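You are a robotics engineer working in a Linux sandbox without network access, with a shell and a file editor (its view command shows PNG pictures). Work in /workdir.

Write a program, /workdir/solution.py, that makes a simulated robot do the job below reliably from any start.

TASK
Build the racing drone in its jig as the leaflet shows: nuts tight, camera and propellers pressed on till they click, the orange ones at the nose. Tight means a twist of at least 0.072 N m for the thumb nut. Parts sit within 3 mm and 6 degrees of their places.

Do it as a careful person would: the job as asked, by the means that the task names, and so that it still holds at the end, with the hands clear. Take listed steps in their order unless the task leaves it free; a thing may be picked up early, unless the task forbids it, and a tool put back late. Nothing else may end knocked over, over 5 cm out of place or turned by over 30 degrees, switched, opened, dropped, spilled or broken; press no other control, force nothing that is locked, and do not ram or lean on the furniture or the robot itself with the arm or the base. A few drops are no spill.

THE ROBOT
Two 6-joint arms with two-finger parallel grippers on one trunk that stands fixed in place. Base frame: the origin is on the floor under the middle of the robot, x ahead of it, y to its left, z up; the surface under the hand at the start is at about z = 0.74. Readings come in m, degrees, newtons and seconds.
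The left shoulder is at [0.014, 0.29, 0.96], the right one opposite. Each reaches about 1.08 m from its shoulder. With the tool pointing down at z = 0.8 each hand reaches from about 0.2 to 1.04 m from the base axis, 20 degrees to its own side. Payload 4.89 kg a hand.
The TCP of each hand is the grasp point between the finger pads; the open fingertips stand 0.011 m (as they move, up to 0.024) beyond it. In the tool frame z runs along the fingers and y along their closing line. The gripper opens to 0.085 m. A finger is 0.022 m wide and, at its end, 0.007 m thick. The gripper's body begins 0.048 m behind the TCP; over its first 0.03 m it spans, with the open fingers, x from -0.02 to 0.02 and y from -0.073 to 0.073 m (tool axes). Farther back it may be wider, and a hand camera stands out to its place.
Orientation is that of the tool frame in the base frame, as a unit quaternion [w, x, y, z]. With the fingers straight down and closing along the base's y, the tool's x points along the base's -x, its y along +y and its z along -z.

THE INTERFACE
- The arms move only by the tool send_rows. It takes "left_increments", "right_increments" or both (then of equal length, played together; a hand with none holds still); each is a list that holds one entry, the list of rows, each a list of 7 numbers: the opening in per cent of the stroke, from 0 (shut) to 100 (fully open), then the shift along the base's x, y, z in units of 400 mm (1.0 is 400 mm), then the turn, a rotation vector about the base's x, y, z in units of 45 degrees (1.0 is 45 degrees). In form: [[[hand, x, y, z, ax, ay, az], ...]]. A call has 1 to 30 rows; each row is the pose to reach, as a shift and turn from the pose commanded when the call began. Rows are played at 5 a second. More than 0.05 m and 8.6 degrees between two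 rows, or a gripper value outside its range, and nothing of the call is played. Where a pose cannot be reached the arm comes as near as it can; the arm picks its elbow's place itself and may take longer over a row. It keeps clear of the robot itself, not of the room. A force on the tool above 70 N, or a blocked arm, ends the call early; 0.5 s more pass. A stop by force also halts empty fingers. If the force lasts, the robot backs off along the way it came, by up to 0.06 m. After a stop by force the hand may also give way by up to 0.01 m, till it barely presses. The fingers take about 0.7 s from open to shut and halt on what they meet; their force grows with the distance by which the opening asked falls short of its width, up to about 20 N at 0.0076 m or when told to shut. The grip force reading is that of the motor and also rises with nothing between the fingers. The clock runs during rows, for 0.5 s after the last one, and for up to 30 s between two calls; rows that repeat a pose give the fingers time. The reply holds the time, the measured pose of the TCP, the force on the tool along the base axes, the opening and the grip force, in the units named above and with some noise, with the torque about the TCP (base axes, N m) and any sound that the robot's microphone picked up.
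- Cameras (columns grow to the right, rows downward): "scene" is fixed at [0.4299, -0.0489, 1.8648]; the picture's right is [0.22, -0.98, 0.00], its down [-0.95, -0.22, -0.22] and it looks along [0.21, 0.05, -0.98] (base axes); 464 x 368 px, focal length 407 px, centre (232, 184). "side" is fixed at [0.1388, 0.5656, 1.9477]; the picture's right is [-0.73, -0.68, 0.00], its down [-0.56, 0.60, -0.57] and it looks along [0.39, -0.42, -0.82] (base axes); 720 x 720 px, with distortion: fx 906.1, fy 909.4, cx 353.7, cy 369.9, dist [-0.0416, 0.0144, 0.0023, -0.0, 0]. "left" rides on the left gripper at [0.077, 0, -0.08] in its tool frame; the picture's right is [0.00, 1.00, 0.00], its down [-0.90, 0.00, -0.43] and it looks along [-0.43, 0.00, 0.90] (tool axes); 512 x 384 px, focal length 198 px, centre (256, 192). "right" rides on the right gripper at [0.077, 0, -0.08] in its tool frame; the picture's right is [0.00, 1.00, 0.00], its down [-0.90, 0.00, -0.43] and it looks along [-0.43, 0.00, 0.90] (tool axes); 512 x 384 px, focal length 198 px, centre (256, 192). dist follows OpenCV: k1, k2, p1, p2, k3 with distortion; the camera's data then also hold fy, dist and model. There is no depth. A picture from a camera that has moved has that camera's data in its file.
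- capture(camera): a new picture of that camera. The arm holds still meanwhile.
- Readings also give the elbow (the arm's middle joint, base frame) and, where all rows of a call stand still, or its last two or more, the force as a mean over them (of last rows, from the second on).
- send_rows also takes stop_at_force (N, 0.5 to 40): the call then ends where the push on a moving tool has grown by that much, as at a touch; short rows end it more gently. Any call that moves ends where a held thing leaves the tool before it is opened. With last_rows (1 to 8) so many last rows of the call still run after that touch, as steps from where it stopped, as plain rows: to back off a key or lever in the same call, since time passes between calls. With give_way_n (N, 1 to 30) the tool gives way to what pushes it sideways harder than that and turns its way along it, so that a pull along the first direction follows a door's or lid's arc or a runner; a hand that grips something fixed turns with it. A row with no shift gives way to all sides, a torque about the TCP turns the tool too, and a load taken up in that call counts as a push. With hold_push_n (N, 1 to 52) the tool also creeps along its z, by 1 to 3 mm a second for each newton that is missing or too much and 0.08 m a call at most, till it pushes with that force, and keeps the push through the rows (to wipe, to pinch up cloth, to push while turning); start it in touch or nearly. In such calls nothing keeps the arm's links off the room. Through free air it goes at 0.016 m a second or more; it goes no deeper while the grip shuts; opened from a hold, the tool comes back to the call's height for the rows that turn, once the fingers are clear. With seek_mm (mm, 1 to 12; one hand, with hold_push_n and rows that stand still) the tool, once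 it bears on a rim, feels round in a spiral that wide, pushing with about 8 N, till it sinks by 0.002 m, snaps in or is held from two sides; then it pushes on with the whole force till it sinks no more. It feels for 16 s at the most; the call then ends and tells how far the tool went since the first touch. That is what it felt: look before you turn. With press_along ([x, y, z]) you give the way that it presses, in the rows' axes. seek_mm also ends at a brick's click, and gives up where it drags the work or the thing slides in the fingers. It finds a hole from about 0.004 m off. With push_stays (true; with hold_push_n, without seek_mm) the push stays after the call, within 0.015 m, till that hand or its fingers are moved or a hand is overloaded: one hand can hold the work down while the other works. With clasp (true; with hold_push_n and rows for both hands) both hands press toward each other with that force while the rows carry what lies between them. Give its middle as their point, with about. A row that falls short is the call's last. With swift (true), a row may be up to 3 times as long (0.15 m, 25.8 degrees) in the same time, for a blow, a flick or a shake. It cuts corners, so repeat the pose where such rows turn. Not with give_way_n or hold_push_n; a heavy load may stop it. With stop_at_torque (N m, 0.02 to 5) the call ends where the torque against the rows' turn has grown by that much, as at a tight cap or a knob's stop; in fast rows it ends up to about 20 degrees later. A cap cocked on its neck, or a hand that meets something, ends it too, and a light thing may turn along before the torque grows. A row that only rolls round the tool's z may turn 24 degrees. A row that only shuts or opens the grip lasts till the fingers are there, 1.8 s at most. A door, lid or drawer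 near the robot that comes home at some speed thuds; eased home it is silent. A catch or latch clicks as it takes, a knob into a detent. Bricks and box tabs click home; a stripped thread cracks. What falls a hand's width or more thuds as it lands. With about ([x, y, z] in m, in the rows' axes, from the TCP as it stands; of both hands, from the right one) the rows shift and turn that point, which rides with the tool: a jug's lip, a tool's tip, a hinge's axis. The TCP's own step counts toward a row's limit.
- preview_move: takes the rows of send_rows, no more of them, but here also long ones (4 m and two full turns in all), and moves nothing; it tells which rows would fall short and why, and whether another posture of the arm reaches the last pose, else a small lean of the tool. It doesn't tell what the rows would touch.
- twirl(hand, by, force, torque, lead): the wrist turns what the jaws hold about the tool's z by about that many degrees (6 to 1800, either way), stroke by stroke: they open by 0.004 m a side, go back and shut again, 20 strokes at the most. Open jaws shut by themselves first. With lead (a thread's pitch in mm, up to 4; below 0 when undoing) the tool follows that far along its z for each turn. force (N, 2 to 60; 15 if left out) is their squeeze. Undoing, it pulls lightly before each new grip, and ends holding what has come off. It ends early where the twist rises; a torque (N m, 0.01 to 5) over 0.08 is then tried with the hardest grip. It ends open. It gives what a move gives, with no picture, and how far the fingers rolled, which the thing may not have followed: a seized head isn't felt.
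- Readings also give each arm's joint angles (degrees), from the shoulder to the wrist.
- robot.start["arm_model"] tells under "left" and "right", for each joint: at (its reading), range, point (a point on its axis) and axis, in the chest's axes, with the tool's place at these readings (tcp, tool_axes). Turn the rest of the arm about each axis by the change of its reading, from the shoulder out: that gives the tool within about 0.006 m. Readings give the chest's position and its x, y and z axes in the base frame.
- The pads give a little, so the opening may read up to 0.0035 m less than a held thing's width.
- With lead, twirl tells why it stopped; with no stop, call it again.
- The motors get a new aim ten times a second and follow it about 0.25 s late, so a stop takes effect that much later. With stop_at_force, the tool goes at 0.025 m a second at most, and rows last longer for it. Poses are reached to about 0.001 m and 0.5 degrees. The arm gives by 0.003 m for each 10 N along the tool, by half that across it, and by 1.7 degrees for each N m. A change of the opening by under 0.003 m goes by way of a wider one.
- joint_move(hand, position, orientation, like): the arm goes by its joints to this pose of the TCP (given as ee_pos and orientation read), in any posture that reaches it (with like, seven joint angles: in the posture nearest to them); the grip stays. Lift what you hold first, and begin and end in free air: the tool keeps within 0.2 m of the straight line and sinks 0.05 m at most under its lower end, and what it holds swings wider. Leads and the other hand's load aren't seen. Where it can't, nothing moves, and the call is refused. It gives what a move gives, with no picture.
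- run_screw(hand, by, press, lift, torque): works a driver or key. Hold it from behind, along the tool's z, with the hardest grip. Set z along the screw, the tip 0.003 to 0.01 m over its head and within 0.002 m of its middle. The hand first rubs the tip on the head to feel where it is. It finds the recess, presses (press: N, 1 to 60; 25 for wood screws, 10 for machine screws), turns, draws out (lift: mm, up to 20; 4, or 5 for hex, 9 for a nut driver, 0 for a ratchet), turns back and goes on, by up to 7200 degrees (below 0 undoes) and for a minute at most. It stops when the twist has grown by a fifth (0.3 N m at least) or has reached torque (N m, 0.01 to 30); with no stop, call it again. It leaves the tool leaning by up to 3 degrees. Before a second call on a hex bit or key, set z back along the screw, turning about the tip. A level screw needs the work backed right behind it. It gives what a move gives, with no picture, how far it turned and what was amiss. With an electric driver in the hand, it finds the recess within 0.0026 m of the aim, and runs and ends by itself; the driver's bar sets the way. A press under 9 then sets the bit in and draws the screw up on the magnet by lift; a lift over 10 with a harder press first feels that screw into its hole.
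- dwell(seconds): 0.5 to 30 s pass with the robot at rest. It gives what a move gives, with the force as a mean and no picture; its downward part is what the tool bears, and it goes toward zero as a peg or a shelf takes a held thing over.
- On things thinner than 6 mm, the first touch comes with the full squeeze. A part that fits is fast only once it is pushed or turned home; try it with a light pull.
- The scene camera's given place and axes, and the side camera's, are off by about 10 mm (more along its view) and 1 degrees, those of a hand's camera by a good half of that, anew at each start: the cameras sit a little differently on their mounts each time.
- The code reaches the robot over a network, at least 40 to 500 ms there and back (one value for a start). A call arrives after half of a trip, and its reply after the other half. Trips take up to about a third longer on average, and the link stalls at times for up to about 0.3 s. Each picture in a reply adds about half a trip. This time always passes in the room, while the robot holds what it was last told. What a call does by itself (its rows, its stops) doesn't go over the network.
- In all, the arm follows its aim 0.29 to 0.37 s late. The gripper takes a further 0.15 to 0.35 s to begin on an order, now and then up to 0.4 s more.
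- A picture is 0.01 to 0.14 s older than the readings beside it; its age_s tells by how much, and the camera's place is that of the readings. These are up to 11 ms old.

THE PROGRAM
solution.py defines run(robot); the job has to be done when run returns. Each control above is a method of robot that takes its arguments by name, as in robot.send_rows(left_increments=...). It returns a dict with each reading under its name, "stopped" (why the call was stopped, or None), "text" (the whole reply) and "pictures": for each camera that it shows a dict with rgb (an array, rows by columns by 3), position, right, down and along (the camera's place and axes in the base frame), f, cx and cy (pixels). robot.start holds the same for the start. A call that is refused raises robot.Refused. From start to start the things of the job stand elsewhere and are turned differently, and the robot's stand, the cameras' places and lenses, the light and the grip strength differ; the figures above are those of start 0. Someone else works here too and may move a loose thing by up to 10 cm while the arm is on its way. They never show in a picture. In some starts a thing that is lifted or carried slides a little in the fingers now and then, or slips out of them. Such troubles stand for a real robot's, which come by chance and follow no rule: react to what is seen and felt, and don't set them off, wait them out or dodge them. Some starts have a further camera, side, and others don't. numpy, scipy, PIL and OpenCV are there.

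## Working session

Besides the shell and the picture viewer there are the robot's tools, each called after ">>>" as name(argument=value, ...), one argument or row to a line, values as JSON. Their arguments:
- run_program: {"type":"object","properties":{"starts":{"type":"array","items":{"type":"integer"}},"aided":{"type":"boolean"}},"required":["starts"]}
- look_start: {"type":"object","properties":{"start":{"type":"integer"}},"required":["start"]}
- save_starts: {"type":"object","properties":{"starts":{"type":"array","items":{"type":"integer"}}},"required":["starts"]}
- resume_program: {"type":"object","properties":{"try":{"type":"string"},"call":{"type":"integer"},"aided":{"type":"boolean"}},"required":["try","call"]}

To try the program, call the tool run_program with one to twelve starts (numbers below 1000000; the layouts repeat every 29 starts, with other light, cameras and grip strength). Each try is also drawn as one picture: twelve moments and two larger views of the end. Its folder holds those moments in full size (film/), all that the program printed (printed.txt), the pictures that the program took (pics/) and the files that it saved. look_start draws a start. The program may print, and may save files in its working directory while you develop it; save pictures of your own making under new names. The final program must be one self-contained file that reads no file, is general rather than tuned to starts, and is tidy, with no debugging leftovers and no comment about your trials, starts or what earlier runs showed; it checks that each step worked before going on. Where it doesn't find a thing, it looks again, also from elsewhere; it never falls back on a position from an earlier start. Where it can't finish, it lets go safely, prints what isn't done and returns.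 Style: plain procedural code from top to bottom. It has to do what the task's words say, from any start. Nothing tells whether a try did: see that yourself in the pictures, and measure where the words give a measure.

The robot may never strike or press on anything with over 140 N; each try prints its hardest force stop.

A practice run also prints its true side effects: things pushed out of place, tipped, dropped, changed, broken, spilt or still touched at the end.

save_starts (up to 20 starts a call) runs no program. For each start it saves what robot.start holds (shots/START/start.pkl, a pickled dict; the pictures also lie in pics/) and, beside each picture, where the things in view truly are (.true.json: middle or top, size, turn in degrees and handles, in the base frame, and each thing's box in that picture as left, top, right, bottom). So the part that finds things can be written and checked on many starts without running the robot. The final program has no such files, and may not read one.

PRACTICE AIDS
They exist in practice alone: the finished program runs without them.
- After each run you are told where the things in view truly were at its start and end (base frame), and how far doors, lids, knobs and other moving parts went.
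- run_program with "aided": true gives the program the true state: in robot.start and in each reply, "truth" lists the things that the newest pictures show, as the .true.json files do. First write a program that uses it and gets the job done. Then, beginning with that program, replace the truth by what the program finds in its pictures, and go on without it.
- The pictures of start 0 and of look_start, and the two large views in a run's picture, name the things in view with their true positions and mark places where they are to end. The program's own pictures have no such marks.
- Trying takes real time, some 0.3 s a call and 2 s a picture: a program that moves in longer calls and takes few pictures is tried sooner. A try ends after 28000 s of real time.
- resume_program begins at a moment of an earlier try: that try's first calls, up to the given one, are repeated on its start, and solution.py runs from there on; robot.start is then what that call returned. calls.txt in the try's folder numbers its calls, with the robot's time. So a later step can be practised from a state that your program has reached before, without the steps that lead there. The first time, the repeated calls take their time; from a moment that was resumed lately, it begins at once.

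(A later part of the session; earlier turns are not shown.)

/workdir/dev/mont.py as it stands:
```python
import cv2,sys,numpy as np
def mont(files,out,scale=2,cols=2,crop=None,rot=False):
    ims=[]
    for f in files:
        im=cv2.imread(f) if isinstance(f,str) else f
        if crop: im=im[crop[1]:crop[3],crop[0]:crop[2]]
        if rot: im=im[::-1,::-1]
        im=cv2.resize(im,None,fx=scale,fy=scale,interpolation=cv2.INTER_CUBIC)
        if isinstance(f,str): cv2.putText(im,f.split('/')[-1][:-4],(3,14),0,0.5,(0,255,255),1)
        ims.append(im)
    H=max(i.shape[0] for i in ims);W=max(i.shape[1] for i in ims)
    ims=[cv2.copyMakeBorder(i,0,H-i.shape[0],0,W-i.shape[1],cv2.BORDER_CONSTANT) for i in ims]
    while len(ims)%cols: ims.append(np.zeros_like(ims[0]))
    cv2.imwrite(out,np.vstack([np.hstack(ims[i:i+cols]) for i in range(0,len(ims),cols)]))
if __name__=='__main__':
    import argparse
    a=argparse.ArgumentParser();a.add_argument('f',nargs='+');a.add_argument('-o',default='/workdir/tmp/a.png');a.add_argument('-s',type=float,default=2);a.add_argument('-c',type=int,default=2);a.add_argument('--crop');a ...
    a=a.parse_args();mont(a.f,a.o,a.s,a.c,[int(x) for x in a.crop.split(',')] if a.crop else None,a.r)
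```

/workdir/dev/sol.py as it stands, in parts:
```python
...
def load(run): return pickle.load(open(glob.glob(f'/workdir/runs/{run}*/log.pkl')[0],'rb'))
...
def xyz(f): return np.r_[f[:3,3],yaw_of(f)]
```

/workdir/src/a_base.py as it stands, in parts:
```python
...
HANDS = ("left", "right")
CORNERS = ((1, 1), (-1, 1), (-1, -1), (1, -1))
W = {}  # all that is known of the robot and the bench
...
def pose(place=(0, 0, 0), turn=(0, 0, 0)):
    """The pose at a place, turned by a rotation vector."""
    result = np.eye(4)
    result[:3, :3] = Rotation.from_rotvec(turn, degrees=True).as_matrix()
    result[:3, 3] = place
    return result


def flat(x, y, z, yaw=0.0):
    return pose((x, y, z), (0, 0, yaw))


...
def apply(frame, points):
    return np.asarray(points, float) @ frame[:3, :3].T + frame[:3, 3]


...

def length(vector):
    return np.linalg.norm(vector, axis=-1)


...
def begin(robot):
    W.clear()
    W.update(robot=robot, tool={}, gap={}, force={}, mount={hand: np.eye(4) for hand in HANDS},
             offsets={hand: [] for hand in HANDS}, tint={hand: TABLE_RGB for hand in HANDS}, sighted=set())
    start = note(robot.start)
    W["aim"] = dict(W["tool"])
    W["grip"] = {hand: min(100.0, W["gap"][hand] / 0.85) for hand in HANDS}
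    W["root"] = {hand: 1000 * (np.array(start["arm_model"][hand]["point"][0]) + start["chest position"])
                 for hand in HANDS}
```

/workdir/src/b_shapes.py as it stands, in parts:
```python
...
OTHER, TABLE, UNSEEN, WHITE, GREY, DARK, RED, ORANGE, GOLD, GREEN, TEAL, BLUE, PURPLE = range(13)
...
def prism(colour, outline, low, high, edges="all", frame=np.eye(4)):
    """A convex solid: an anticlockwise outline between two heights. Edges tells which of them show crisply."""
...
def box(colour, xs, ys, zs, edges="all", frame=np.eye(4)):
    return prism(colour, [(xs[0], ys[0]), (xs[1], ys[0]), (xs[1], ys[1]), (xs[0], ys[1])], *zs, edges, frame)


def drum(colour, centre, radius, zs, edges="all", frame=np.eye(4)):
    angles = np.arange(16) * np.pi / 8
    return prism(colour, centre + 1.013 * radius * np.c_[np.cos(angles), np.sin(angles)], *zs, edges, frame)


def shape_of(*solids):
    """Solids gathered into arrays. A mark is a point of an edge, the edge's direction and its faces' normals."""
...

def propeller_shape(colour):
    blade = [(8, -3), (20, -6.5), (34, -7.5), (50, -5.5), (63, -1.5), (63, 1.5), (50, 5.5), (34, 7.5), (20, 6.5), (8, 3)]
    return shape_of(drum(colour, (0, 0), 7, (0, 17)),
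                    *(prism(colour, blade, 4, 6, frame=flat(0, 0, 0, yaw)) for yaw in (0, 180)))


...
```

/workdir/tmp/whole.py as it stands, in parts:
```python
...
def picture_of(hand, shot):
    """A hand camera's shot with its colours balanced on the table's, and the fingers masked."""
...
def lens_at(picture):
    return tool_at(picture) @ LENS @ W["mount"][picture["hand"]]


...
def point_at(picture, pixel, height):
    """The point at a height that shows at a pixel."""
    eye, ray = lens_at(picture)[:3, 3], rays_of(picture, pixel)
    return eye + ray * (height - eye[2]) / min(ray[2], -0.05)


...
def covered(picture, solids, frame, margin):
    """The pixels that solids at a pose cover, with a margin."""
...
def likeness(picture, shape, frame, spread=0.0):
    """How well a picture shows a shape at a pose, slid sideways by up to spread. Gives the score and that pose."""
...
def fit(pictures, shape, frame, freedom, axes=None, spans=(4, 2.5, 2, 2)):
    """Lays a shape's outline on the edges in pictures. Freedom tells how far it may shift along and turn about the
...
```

View /workdir/tmp/a.png

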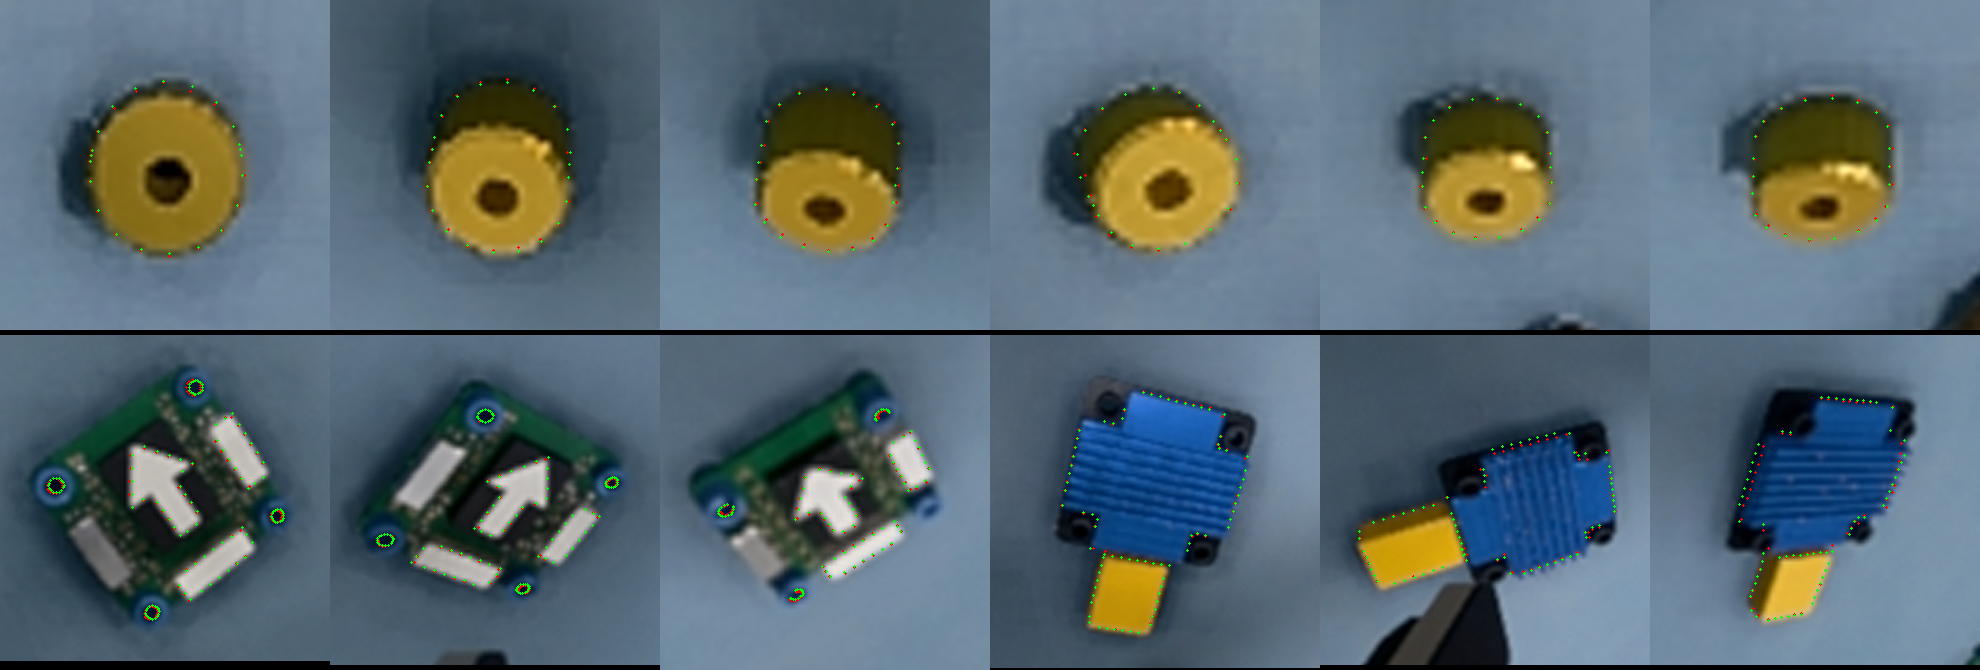

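```bash
cd /workdir; python3 - <<'EOF'
s=open('src/b_shapes.py').read()
i=s.index('def propeller_shape')
s=s[:i]+'''def mirrored(side):
    """The outline whose one half is given, about the x axis."""
    return [(x, -y) for x, y in side] + [(x, y) for x, y in side[::-1] if y]


def propeller_shape(colour):
    blade = mirrored([(8, 4.7), (20, 7.8), (34, 8.45), (50, 6.65), (63.4, 2.1)])
    return shape_of(drum(colour, (0, 0), 7.2, (0, 16.6)),
                    *(prism(colour, blade, -0.5, 0.5, frame=flat(0, 0, 4.9, yaw) @ pose(turn=(21, 0, 0)))
                      for yaw in (0, 180)))


EAR = mirrored([(20, 8), (48, 8), (52, 6.9), (55, 4), (56.1, 0)])
SHAPES = {
    "jig": shape_of(box(WHITE, (-107.65, 107.65), (-107.65, 107.65), (0, 6.7), "top"),
                    box(WHITE, (-65, 65), (-48, 48), (0, 21), "none"),
                    *(drum(WHITE, (88.4 * x, 88.4 * y), 11, (0, 24.5), "none") for x, y in CORNERS),
                    box(DARK, (-42, 42), (-42, 42), (21, 24.5), "none"),
                    box(DARK, (-64, 58), (-16, 16), (21, 24.5), "none"),
                    box(ORANGE, (-63.4, -38.2), (-12.6, 12.6), (24.5, 31.7), "top"),
                    box(DARK, (-60.4, -41.2), (-9.6, 9.6), (24.5, 31.8), "none"),
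                    *(drum(GREY, (15.25 * x, 15.25 * y), 1.5, (24.5, 54.5), "none") for x, y in CORNERS),
                    *(drum(GREY, (34 * x, 34 * y), 2, (24.5, 72.5), "none") for x, y in CORNERS)),
    "arm": shape_of(box(DARK, (13.8, 115), (-7.9, 7.9), (0, 5)), box(GOLD, (56.8, 60.4), (-3.4, 3.4), (5, 8.2)),
                    drum(DARK, (125, 0), 15.3, (0, 8)), drum(DARK, (125, 0), 13, (8, 21), "none"),
                    drum(GREY, (125, 0), 12.7, (21, 24.9), "top"), drum(GREY, (125, 0), 2.5, (24.9, 34), "none")),
    "speed controller": shape_of(box(DARK, (-21, 21), (-21, 21), (0, 3), "none"),
                                 box(GOLD, (21, 40.6), (-7.7, 7.7), (1.4, 7.9)),
                                 box(BLUE, (-19.9, 20.6), (-11.6, 11.6), (3, 7.2)),
                                 box(BLUE, (-11, 11), (-20.6, 20.6), (3, 6.6)),
                                 *(drum(DARK, (15.25 * x, 15.25 * y), 3.3, (3, 9), "none") for x, y in CORNERS)),
    "flight controller": shape_of(box(GREEN, (-19, 19), (-19, 19), (0, 3), "none"),
                                  box(DARK, (-14, 7), (-7.5, 7.5), (3, 8.8), "none"),
                                  prism(WHITE, [(-13.7, 0), (-3.8, -6.9), (-3.8, 6.9)], 8.8, 9),
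                                  box(WHITE, (-3.8, 6.3), (-2.6, 2.6), (8.8, 9)),
                                  box(WHITE, (12.9, 18.3), (-8.1, 8.1), (8.3, 8.5)),
                                  box(WHITE, (-7, 7), (13.3, 18.7), (8.3, 8.5)),
                                  box(GREY, (-7, 7), (-18.7, -13.3), (8.3, 8.5), "none"),
                                  *(drum(DARK, (15.25 * x, 15.25 * y), 3.3, (3, 9), "none") for x, y in CORNERS)),
    "camera": shape_of(box(RED, (-9.1, 9.1), (-9.1, 9.1), (0, 23.8)),
                       drum(DARK, (0, 0), 6.4, (9.1, 17.8), frame=pose((0, 0, 15.9), (0, -90, 0)))),
    "standoff": shape_of(drum(PURPLE, (0, 0), 5.75, (0.2, 29.6))),
    "top plate": shape_of(box(DARK, (-48, 48), (-19.1, 19.1), (0, 3)),
                          box(GREY, (-20, 20), (-17.8, 17.8), (3, 9.1), "top"),
                          *(prism(DARK, EAR, 0, 3, frame=flat(0, 0, 0, yaw)) for yaw in (45, 135, 225, 315))),
    "nut": shape_of(drum(GOLD, (0, 0), 7.35, (0.7, 9.4))),
    "orange propeller": propeller_shape(ORANGE),
    "teal propeller": propeller_shape(TEAL),
}
'''
open('src/b_shapes.py','w').write(s)
EOF
cat > src/d_jig.py <<'EOF'


# ---------------------------------------------------------------- the jig and the cameras' mounts

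def blobs_of(picture, mask, least, most):
    """The places on the table of a mask's patches whose area lies between two bounds, the largest first."""
    _, _, stats, centres = cv2.connectedComponentsWithStats(mask.astype(np.uint8))
    eye, found = lens_at(picture)[:3, 3], []
    for size, centre in zip(stats[1:, cv2.CC_STAT_AREA], centres[1:]):
        place = point_at(picture, centre, W["table"] + 8)
        area = size * ((place - eye) @ lens_at(picture)[:3, 2] / picture["f"]) ** 2
        if size >= 4 and least < area < most and length(place - eye) < 650:
            found.append((area, place))
    return [place for _, place in sorted(found, key=lambda blob: -blob[0])]


def best_of(results):
    return max(results, key=lambda result: result[0], default=(-1.0, None))


def match(picture, shape, rests, near, spread, step=15):
    """The pose near a place in which a shape best matches a picture, and its score."""
    middle = (shape["corners"].min(0) + shape["corners"].max(0)) / 2
    frames = [flat(0, 0, W["table"], yaw) @ rest for rest, turn in rests for yaw in range(0, turn, step)]
    rough = [likeness(picture, shape, pose((near - apply(frame, middle)) * (1, 1, 0)) @ frame, spread)
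             for frame in frames]
    rough.sort(key=lambda result: -result[0])
    return best_of(likeness(picture, shape, turned(frame, apply(frame, middle), (0, 0, yaw)), 8)
                   for _, frame in rough[:3] for yaw in (0, -step / 3, step / 3))


def spot_jig(picture):
    """The jig's rough pose and its score: white plate, black base and orange socket."""
    dark = cv2.morphologyEx((picture["colours"] == DARK).astype(np.uint8), cv2.MORPH_CLOSE, np.ones((5, 5)))
    results = []
    for place in blobs_of(picture, dark, 2500, 20000):
        score, frame = match(picture, SHAPES["jig"], [(np.eye(4), 360)], place, 35)
        frame, _, met = fit([picture], SHAPES["jig"], frame, (20, 20, 10, 0, 0, 8), spans=(8, 6, 4, 3, 2))
        socket = covered(picture, SHAPES["jig"]["solids"][8:9], frame, 1)
        if (picture["colours"][socket] == ORANGE).mean() > 0.08:
            results.append((score * met, frame))
    return best_of(results)
EOF
python3 - <<'EOF'
s=open('/workdir/src/a_base.py').read()
s=s.replace('''def length(vector):''','''def turned(frame, pivot, turn):
    """A pose turned about a point, by a rotation vector in the base's axes."""
    return pose(pivot, turn) @ pose(-np.asarray(pivot)) @ frame


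def length(vector):''').replace("sighted=set())","sighted=set(),\n             table=740.0)")
open('/workdir/src/a_base.py','w').write(s)
EOF
cat > dev/t2.py <<'EOF'
from sol import *
for s in range(40):
    st=pickle.load(open(f'/workdir/shots/{s}/start.pkl','rb')); begin(types.SimpleNamespace(start=st)); t=time.time(); o=[]
    for h in HANDS:
        sc,f=spot_jig(picture_of(h,st['pictures'][h])); o.append(f'{sc:5.2f} '+(str(np.round(xyz(f))) if f is not None else '-'))
    print(s,*o,round(time.time()-t,1),sep='  ')
EOF
cd dev; python3 t2.py
```

```text
0  -1.00 -   0.80 [762. -24. 736.   0.]  0.7
1   0.49 [707. -79. 746.   0.]   0.67 [719. -81. 747.   0.]  0.7
2   0.76 [614. -82. 739.  -0.]   0.63 [617. -78. 734.  -0.]  0.5
3   0.81 [657.  16. 747.   1.]   0.69 [670.  20. 733.  -0.]  1.0
4  -1.00 -  -1.00 -  0.3
5   0.79 [618. -38. 752.  -1.]  -1.00 -  4.6
6   0.85 [614.  22. 744.   0.]   0.50 [616.  11. 740.  -0.]  1.1
7   0.87 [665.  25. 741.   0.]  -1.00 -  1.6
8   0.77 [606. -81. 738.   0.]   0.75 [626. -82. 727.  -0.]  1.4
9  -1.00 -   0.75 [721. -29. 729.  -0.]  0.8
10   0.75 [615.  23. 726.  -0.]   0.80 [615.  27. 725.  -0.]  1.2
11   0.82 [668.  21. 741.   0.]   0.66 [679.  19. 735.  -1.]  1.5
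12   0.92 [599. -31. 747.  -1.]   0.71 [623. -24. 724.  -0.]  2.4
13   0.69 [718. -32. 732.  -0.]   0.63 [712. -14. 734.   0.]  1.2
14   0.64 [672.  18. 743.  -0.]   0.72 [673.  20. 734.   0.]  1.1
15  -1.00 -   0.55 [672.  23. 743.  -0.]  0.9
16   0.72 [674.  23. 744.   0.]   0.76 [666.  25. 745.   0.]  0.8
17   0.80 [615.  23. 742.   0.]   0.85 [615.  20. 748.   1.]  1.3
18   0.71 [671.  26. 730.   0.]   0.58 [679.  22. 727.   0.]  1.6
19  -1.00 -   0.66 [720.  18. 742.   0.]  1.5
20   0.82 [677.  28. 728.   0.]  -1.00 -  1.6
21   0.83 [613.  20. 744.  -0.]  -1.00 -  1.6
22   0.64 [667.  17. 730.   0.]  -1.00 -  1.6
23   0.70 [770.  21. 732.   0.]   0.53 [767.  19. 737.   0.]  1.6
24   0.84 [603. -31. 740.  -1.]  -1.00 -  1.1
25  -1.00 -   0.74 [724.  24. 728.  -0.]  0.9
26  -1.00 -   0.71 [727.  25. 729.  -0.]  0.9
27   0.56 [776. -32. 737.   1.]  -1.00 -  1.4
28   0.87 [621. -28. 743.   0.]  -1.00 -  1.7
29  -1.00 -   0.76 [765. -26. 741.   1.]  1.4
30  -1.00 -   0.75 [723. -79. 733.   0.]  0.8
31   0.80 [623. -80. 738.   0.]   0.73 [625. -76. 734.   1.]  0.8
32  -1.00 -   0.59 [667.  20. 732.   0.]  1.1
33   0.71 [732.  25. 735.  -0.]  -1.00 -  1.1
34   0.74 [616. -26. 732.   0.]   0.78 [622. -29. 740.   0.]  1.1
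35   0.79 [613.  18. 743.   0.]  -1.00 -  1.2
36   0.67 [657.  22. 739.   0.]   0.63 [665.  28. 746.   0.]  0.8
37   0.89 [619. -83. 735.   0.]   0.83 [622. -83. 743.  -1.]  1.5
38  -1.00 -   0.73 [718. -31. 724.   0.]  0.5
39   0.83 [614.  22. 754.  -0.]  -1.00 -  1.1/workdir/tmp/whole.py:552: RuntimeWarning: Mean of empty slice.
  if (picture["colours"][socket] == ORANGE).mean() > 0.08:
numpy/_core/_methods.py:144: RuntimeWarning: invalid value encountered in scalar divide
  ret = ret.dtype.type(ret / rcount)
```

```bash
cd /workdir; ls -la . src dev runs; cat mk.sh; cat src/a_base.py
```

```text
.:
total 60
drwxr-xr-x 10 agent agent  4096 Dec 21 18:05 .
drwxr-xr-x 22 root  root   4096 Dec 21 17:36 ..
drwxr-xr-x  2 agent agent  4096 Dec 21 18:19 __pycache__
drwxr-xr-x  2 agent agent  4096 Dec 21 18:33 dev
-rwxr-xr-x  1 agent agent    93 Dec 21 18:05 mk.sh
drwxr-xr-x  2 agent agent  4096 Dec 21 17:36 pics
drwxr-xr-x 12 agent agent  4096 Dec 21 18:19 runs
drwxr-xr-x 42 agent agent  4096 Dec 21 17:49 shots
-rw-r--r--  1 agent agent 12573 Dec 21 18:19 solution.py
drwxr-xr-x  2 agent agent  4096 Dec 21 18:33 src
drwxr-xr-x  3 agent agent  4096 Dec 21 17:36 start0
drwxr-xr-x  2 agent agent  4096 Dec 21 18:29 tmp

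dev:
total 92
drwxr-xr-x  2 agent agent 4096 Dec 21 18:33 .
drwxr-xr-x 10 agent agent 4096 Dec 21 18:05 ..
-rw-r--r--  1 agent agent 1510 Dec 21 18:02 cal5.py
-rw-r--r--  1 agent agent 4696 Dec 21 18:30 dims.py
-rw-r--r--  1 agent agent 1512 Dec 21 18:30 dims2.py
-rw-r--r--  1 agent agent 1185 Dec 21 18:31 dims3.py
-rw-r--r--  1 agent agent 1618 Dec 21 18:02 f_base.py
-rw-r--r--  1 agent agent  566 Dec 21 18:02 f_jig.py
-rw-r--r--  1 agent agent 6359 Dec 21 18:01 fitdev.py
-rw-r--r--  1 agent agent 1660 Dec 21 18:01 geo.py
-rw-r--r--  1 agent agent  168 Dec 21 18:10 lg.py
-rw-r--r--  1 agent agent 2582 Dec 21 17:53 lib0.py
-rw-r--r--  1 agent agent  341 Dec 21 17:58 logs.py
-rw-r--r--  1 agent agent 1172 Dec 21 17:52 mont.py
-rw-r--r--  1 agent agent 3156 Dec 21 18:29 sol.py
-rw-r--r--  1 agent agent  541 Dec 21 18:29 t1.py
-rw-r--r--  1 agent agent  360 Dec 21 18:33 t2.py
-rw-r--r--  1 agent agent  570 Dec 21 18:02 v1.py
-rw-r--r--  1 agent agent  590 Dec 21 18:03 v2.py
-rw-r--r--  1 agent agent  557 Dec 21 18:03 v3.py
-rw-r--r--  1 agent agent  409 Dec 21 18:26 v4.py

runs:
total 48
drwxr-xr-x 12 agent agent 4096 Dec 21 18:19 .
drwxr-xr-x 10 agent agent 4096 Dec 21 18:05 ..
drwxr-xr-x  4 agent agent 4096 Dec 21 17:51 003_start0
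drwxr-xr-x  4 agent agent 4096 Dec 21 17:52 004_start0
drwxr-xr-x  4 agent agent 4096 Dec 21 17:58 005_start0
drwxr-xr-x  4 agent agent 4096 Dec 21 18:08 006_start10
drwxr-xr-x  4 agent agent 4096 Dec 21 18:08 006_start23
drwxr-xr-x  4 agent agent 4096 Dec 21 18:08 006_start3
drwxr-xr-x  4 agent agent 4096 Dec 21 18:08 006_start9
drwxr-xr-x  4 agent agent 4096 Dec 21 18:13 007_start0
drwxr-xr-x  4 agent agent 4096 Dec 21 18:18 008_start0
drwxr-xr-x  4 agent agent 4096 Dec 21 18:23 009_start0

src:
total 64
drwxr-xr-x  2 agent agent  4096 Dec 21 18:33 .
drwxr-xr-x 10 agent agent  4096 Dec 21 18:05 ..
-rw-r--r--  1 agent agent  7139 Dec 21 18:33 a_base.py
-rw-r--r--  1 agent agent  7680 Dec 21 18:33 b_shapes.py
-rw-r--r--  1 agent agent 11232 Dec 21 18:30 c_sight.py
-rw-r--r--  1 agent agent  2272 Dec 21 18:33 d_jig.py
-rw-r--r--  1 agent agent  1272 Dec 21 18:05 x1.py
-rw-r--r--  1 agent agent  1127 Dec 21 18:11 x2.py
-rw-r--r--  1 agent agent  1711 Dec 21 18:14 x3.py
-rw-r--r--  1 agent agent   981 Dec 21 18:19 x4.py
-rw-r--r--  1 agent agent  1643 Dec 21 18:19 x_common.py
-rw-r--r--  1 agent agent  1651 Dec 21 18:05 z_log.py
#!/bin/bash
cd /workdir/src; cat "$@" > ../solution.py; python3 -m py_compile ../solution.py
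"""Builds the racing drone in its jig. Lengths are in mm and angles in degrees; poses are 4 x 4 matrices."""
import cv2
import numpy as np
from scipy.ndimage import map_coordinates
from scipy.spatial.transform import Rotation

HANDS = ("left", "right")
CORNERS = ((1, 1), (-1, 1), (-1, -1), (1, -1))
W = {}  # all that is known of the robot and the bench


# ---------------------------------------------------------------- poses

def pose(place=(0, 0, 0), turn=(0, 0, 0)):
    """The pose at a place, turned by a rotation vector."""
    result = np.eye(4)
    result[:3, :3] = Rotation.from_rotvec(turn, degrees=True).as_matrix()
    result[:3, 3] = place
    return result


def flat(x, y, z, yaw=0.0):
    return pose((x, y, z), (0, 0, yaw))


def inverse(frame):
    return np.linalg.inv(frame)


def apply(frame, points):
    return np.asarray(points, float) @ frame[:3, :3].T + frame[:3, 3]


def turn_of(frame):
    return Rotation.from_matrix(frame[:3, :3]).as_rotvec(degrees=True)


def yaw_of(frame):
    return np.degrees(np.arctan2(frame[1, 0] - frame[0, 1], frame[0, 0] + frame[1, 1]))


def raised(frame, height):
    return pose((0, 0, height)) @ frame


def turned(frame, pivot, turn):
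    """A pose turned about a point, by a rotation vector in the base's axes."""
    return pose(pivot, turn) @ pose(-np.asarray(pivot)) @ frame


def length(vector):
    return np.linalg.norm(vector, axis=-1)


def unit(vector):
    return vector / (length(vector)[..., None] + 1e-12)


def wrapped(angle):
    return (angle + 180) % 360 - 180


def apart(first, second):
    """The distance and the angle between two poses."""
    return length(first[:3, 3] - second[:3, 3]), length(turn_of(first @ inverse(second)))


DOWN = pose(turn=(0, 180, 0))
LENS = pose((77, 0, -80), (0, -25.45, 0)) @ flat(0, 0, 0, 90)


def hand_pose(place, yaw=0.0, lean=(0, 0)):
    """The tool pointing down with its camera behind it as seen along yaw, then leant about the base's x and y."""
    return pose(place, (lean[0], lean[1], 0)) @ flat(0, 0, 0, yaw) @ DOWN


def yaw_and_lean(tool):
    axis = np.cross((0, 0, -1), tool[:3, 2])
    lean = unit(axis) * np.degrees(np.arctan2(length(axis), -tool[2, 2]))
    return yaw_of(pose(turn=-lean) @ tool @ DOWN), lean[:2]


def reach_of_tips(gap):
    """How far the fingertips stand beyond the TCP at an opening."""
    return np.sqrt(57.5 ** 2 - (gap / 2 - 5.5) ** 2) - 33.0


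# ---------------------------------------------------------------- the arms

UPPER_ARM, FOREARM, WRIST_OFFSET, WRIST_LINK, HAND_LENGTH = 425.0, 392.0, 134.0, 100.0, 242.0


def posture(hand, tool):
    """How the arm stands with its tool at a pose: spare reach, two joint angles and balls that enclose its links."""
    mirror = np.array([1, -1 if hand == "left" else 1, 1])
    root = W["root"][hand] * mirror
    tip, ahead, fingers = tool[:3, 3] * mirror, -tool[:3, 0] * mirror, tool[:3, 2] * mirror
    wrist = tip - HAND_LENGTH * fingers
    out = wrist - root
    pan = np.arctan2(out[1], out[0]) - np.arcsin(min(1.0, WRIST_OFFSET / length(out[:2])))
    along, inward = np.array([np.cos(pan), np.sin(pan), 0]), np.array([-np.sin(pan), np.cos(pan), 0])
    link = unit(np.cross(fingers, inward))
    knuckle = wrist - WRIST_LINK * link
    run, rise = (knuckle - root) @ along, knuckle[2] - root[2]
    span = np.hypot(run, rise)
    bend = np.arccos(np.clip((span ** 2 - UPPER_ARM ** 2 - FOREARM ** 2) / (2 * UPPER_ARM * FOREARM), -1, 1))
    lift = np.arctan2(run, rise) - np.arctan2(FOREARM * np.sin(bend), UPPER_ARM + FOREARM * np.cos(bend))
    elbow = root + UPPER_ARM * (np.sin(lift) * along + np.array([0, 0, np.cos(lift)]))
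    roll = np.arctan2(np.cross(link, ahead) @ fingers, link @ ahead)
    balls = np.array([elbow - 5 * inward, knuckle - 147 * inward, knuckle - 10 * link, wrist - 20 * fingers,
                      wrist + 80 * fingers]) * mirror
    return {"spare": UPPER_ARM + FOREARM - span, "pan": np.degrees(pan), "roll": np.degrees(roll),
            "balls": balls, "radii": np.array([58, 45, 45, 45, 45])}


def unwound_yaw(hand, tool):
    """The tool's yaw, counted so that the last joint gets from one such yaw to any other within its range."""
    stance = posture(hand, tool)
    near = (stance["pan"] - stance["roll"]) * (-1 if hand == "left" else 1)
    return near + wrapped(yaw_and_lean(tool)[0] - near)


def note(reply):
    """Takes in the readings of a reply."""
    W["reply"] = reply
    for hand in HANDS:
        w, x, y, z = reply[hand + "_orientation"]
        turn = Rotation.from_quat([x, y, z, w]).as_rotvec(degrees=True)
        W["tool"][hand] = pose(1000 * np.array(reply[hand + "_ee_pos"]), turn)
        W["gap"][hand] = 1000 * reply[hand + "_finger_gap"]
        W["force"][hand] = np.array(reply[hand + "_wrist_force"])
    return reply


def play(hand, path, gap=None, **options):
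    """Moves the tool through the poses of a path, a row each, until something stops it."""
    if gap is not None:
        W["grip"][hand] = float(np.clip(gap / 0.85, 0, 100))
    for first in range(0, len(path), 22):
        part, start = path[first:first + 22], W["aim"][hand]
        rows = [[W["grip"][hand], *((goal[:3, 3] - start[:3, 3]) / 400).tolist(),
                 *(turn_of(goal @ inverse(start)) / 45).tolist()] for goal in part]
        reply = note(W["robot"].send_rows(**{hand + "_increments": [rows]}, **options))
        W["aim"][hand] = part[-1]
        distance, angle = apart(part[-1], W["tool"][hand])
        settled = first + 22 >= len(path)
        if reply["stopped"] or "hold_push_n" in options or (settled and (distance > 8 or angle > 3)):
            W["aim"][hand] = W["tool"][hand]
            break
    return reply


def line(hand, start, goal, step=40.0):
    """The poses on the straight way from one pose to another."""
    yaws = unwound_yaw(hand, start), unwound_yaw(hand, goal)
    leans = yaw_and_lean(start)[1], yaw_and_lean(goal)[1]
    turning = np.hypot(yaws[1] - yaws[0], length(leans[1] - leans[0]))
    count = int(np.ceil(max(apart(start, goal)[0] / step, turning / 7.5, 1)))
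    return [hand_pose(start[:3, 3] * (1 - t) + goal[:3, 3] * t, yaws[0] * (1 - t) + yaws[1] * t,
                      leans[0] * (1 - t) + leans[1] * t) for t in np.arange(1, count + 1) / count]


def glide(hand, *goals, gap=None, step=40.0, rest=2, **options):
    """Moves straight from goal to goal and rests at the last one for some rows."""
    path = [W["aim"][hand]]
    for goal in goals:
        path += line(hand, path[-1], goal, step)
    return play(hand, path[1:] + [path[-1]] * rest, gap, **options)


def begin(robot):
    W.clear()
    W.update(robot=robot, tool={}, gap={}, force={}, mount={hand: np.eye(4) for hand in HANDS},
             offsets={hand: [] for hand in HANDS}, tint={hand: TABLE_RGB for hand in HANDS}, sighted=set(),
             table=740.0)
    start = note(robot.start)
    W["aim"] = dict(W["tool"])
    W["grip"] = {hand: min(100.0, W["gap"][hand] / 0.85) for hand in HANDS}
    W["root"] = {hand: 1000 * (np.array(start["arm_model"][hand]["point"][0]) + start["chest position"])
                 for hand in HANDS}
```

```bash
cd /workdir; cat src/b_shapes.py
```

```text
# ---------------------------------------------------------------- shapes

OTHER, TABLE, UNSEEN, WHITE, GREY, DARK, RED, ORANGE, GOLD, GREEN, TEAL, BLUE, PURPLE = range(13)
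UP = np.array([0.0, 0.0, 1.0])


def prism(colour, outline, low, high, edges="all", frame=np.eye(4)):
    """A convex solid: an anticlockwise outline between two heights. Edges tells which of them show crisply."""
    foot = np.c_[outline, np.full(len(outline), float(low))]
    top, along = foot + (high - low) * UP, np.roll(foot, -1, 0) - foot
    out = unit(np.cross(along, UP))
    lines = [(top[i], along[i], out[i], UP) for i in range(len(top)) if edges != "none"]
    if edges == "all":
        lines += [(foot[i], along[i], out[i], -UP) for i in range(len(top))]
        lines += [(foot[i], top[i] - foot[i], out[i], out[i - 1]) for i in range(len(top))]
    marks = []
    for start, run, first, second in lines:
        count = int(np.clip(length(run) / 2.5, 1, 24))
        marks += [(start + (0.1 + 0.8 * (k + 0.5) / count) * run, unit(run), first, second) for k in range(count)]
    normals = np.vstack([UP, -UP, out])
    solid = {"colour": colour, "corners": np.vstack([foot, top]), "marks": np.reshape(marks, (-1, 4, 3)),
             "faces": np.c_[normals, np.r_[-high, low, -(out * foot).sum(1)]]}
    return moved(solid, frame)


def moved(solid, frame):
    marks = solid["marks"] @ frame[:3, :3].T
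    marks[:, 0] += frame[:3, 3]
    return {"colour": solid["colour"], "corners": apply(frame, solid["corners"]), "marks": marks,
            "faces": solid["faces"] @ inverse(frame)}


def box(colour, xs, ys, zs, edges="all", frame=np.eye(4)):
    return prism(colour, [(xs[0], ys[0]), (xs[1], ys[0]), (xs[1], ys[1]), (xs[0], ys[1])], *zs, edges, frame)


def drum(colour, centre, radius, zs, edges="all", frame=np.eye(4)):
    angles = np.arange(16) * np.pi / 8
    return prism(colour, centre + 1.013 * radius * np.c_[np.cos(angles), np.sin(angles)], *zs, edges, frame)


def shape_of(*solids):
    """Solids gathered into arrays. A mark is a point of an edge, the edge's direction and its faces' normals."""
    most = max(len(solid["faces"]) for solid in solids)
    return {"solids": solids, "colours": np.array([solid["colour"] for solid in solids]),
            "corners": np.vstack([solid["corners"] for solid in solids]),
            "faces": np.array([np.resize(solid["faces"], (most, 4)) for solid in solids]),
            "marks": np.vstack([solid["marks"] for solid in solids]),
            "mark_colours": np.concatenate([[solid["colour"]] * len(solid["marks"]) for solid in solids])}


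def cast(shape, eye, rays):
    """How far rays go until they meet a shape, and the colour that they meet."""
    faces = shape["faces"].astype(np.float32)
    slopes = faces[..., :3] @ rays.T.astype(np.float32) + 1e-9
    crossings = -(faces @ np.append(eye, 1).astype(np.float32))[..., None] / slopes
    entry = np.where(slopes < 0, crossings, 0).max(1)
    entry[entry >= np.where(slopes > 0, crossings, np.inf).min(1)] = np.inf
    return entry.min(0), np.where(np.isinf(entry.min(0)), OTHER, shape["colours"][entry.argmin(0)])


def hand_shape(gap):
    """The gripper's camera and body and the fingers at an opening, in the tool's frame."""
    tip, pad = reach_of_tips(gap), gap / 2
    solids = [box(DARK, (30, 95), (-23, 23), (-125, -80), "none"), drum(DARK, (0, 0), 40, (-150, -78), "none"),
              box(DARK, (-20, 20), (-32, 32), (-78, -56), "none")]
    for side in (0, 180):
        across = flat(0, 0, 0, side) @ pose(turn=np.full(3, 120 / np.sqrt(3)))
        solids += [box(DARK, (pad, pad + 7), (tip - 38, tip), (-11, 11), "none", across),
                   prism(DARK, [(pad + 6, tip - 48), (pad + 17, tip - 48), (pad + 14, tip - 9), (pad + 6, tip - 6)],
                         -8, 8, "none", across),
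                   prism(DARK, [(8, -72), (20, -78), (pad + 13, tip - 46), (pad + 7, tip - 39), (pad + 2, tip - 44)],
                         -18, 18, "none", across),
                   prism(DARK, [(20, -84), (68, -84), (pad + 33, tip - 48), (pad + 25, tip - 44), (pad + 8, tip - 44)],
                         -13, 13, "none", across)]
    return shape_of(*solids)


def mirrored(side):
    """The outline whose one half is given, about the x axis."""
    return [(x, -y) for x, y in side] + [(x, y) for x, y in side[::-1] if y]


def propeller_shape(colour):
    blade = mirrored([(8, 4.7), (20, 7.8), (34, 8.45), (50, 6.65), (63.4, 2.1)])
    return shape_of(drum(colour, (0, 0), 7.2, (0, 16.6)),
                    *(prism(colour, blade, -0.5, 0.5, frame=flat(0, 0, 4.9, yaw) @ pose(turn=(21, 0, 0)))
                      for yaw in (0, 180)))


EAR = mirrored([(20, 8), (48, 8), (52, 6.9), (55, 4), (56.1, 0)])
SHAPES = {
    "jig": shape_of(box(WHITE, (-107.65, 107.65), (-107.65, 107.65), (0, 6.7), "top"),
                    box(WHITE, (-65, 65), (-48, 48), (0, 21), "none"),
                    *(drum(WHITE, (88.4 * x, 88.4 * y), 11, (0, 24.5), "none") for x, y in CORNERS),
                    box(DARK, (-42, 42), (-42, 42), (21, 24.5), "none"),
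                    box(DARK, (-64, 58), (-16, 16), (21, 24.5), "none"),
                    box(ORANGE, (-63.4, -38.2), (-12.6, 12.6), (24.5, 31.7), "top"),
                    box(DARK, (-60.4, -41.2), (-9.6, 9.6), (24.5, 31.8), "none"),
                    *(drum(GREY, (15.25 * x, 15.25 * y), 1.5, (24.5, 54.5), "none") for x, y in CORNERS),
                    *(drum(GREY, (34 * x, 34 * y), 2, (24.5, 72.5), "none") for x, y in CORNERS)),
    "arm": shape_of(box(DARK, (13.8, 115), (-7.9, 7.9), (0, 5)), box(GOLD, (56.8, 60.4), (-3.4, 3.4), (5, 8.2)),
                    drum(DARK, (125, 0), 15.3, (0, 8)), drum(DARK, (125, 0), 13, (8, 21), "none"),
                    drum(GREY, (125, 0), 12.7, (21, 24.9), "top"), drum(GREY, (125, 0), 2.5, (24.9, 34), "none")),
    "speed controller": shape_of(box(DARK, (-21, 21), (-21, 21), (0, 3), "none"),
                                 box(GOLD, (21, 40.6), (-7.7, 7.7), (1.4, 7.9)),
                                 box(BLUE, (-19.9, 20.6), (-11.6, 11.6), (3, 7.2)),
                                 box(BLUE, (-11, 11), (-20.6, 20.6), (3, 6.6)),
                                 *(drum(DARK, (15.25 * x, 15.25 * y), 3.3, (3, 9), "none") for x, y in CORNERS)),
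    "flight controller": shape_of(box(GREEN, (-19, 19), (-19, 19), (0, 3), "none"),
                                  box(DARK, (-14, 7), (-7.5, 7.5), (3, 8.8), "none"),
                                  prism(WHITE, [(-13.7, 0), (-3.8, -6.9), (-3.8, 6.9)], 8.8, 9),
                                  box(WHITE, (-3.8, 6.3), (-2.6, 2.6), (8.8, 9)),
                                  box(WHITE, (12.9, 18.3), (-8.1, 8.1), (8.3, 8.5)),
                                  box(WHITE, (-7, 7), (13.3, 18.7), (8.3, 8.5)),
                                  box(GREY, (-7, 7), (-18.7, -13.3), (8.3, 8.5), "none"),
                                  *(drum(DARK, (15.25 * x, 15.25 * y), 3.3, (3, 9), "none") for x, y in CORNERS)),
    "camera": shape_of(box(RED, (-9.1, 9.1), (-9.1, 9.1), (0, 23.8)),
                       drum(DARK, (0, 0), 6.4, (9.1, 17.8), frame=pose((0, 0, 15.9), (0, -90, 0)))),
    "standoff": shape_of(drum(PURPLE, (0, 0), 5.75, (0.2, 29.6))),
    "top plate": shape_of(box(DARK, (-48, 48), (-19.1, 19.1), (0, 3)),
                          box(GREY, (-20, 20), (-17.8, 17.8), (3, 9.1), "top"),
                          *(prism(DARK, EAR, 0, 3, frame=flat(0, 0, 0, yaw)) for yaw in (45, 135, 225, 315))),
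    "nut": shape_of(drum(GOLD, (0, 0), 7.35, (0.7, 9.4))),
    "orange propeller": propeller_shape(ORANGE),
    "teal propeller": propeller_shape(TEAL),
}
```

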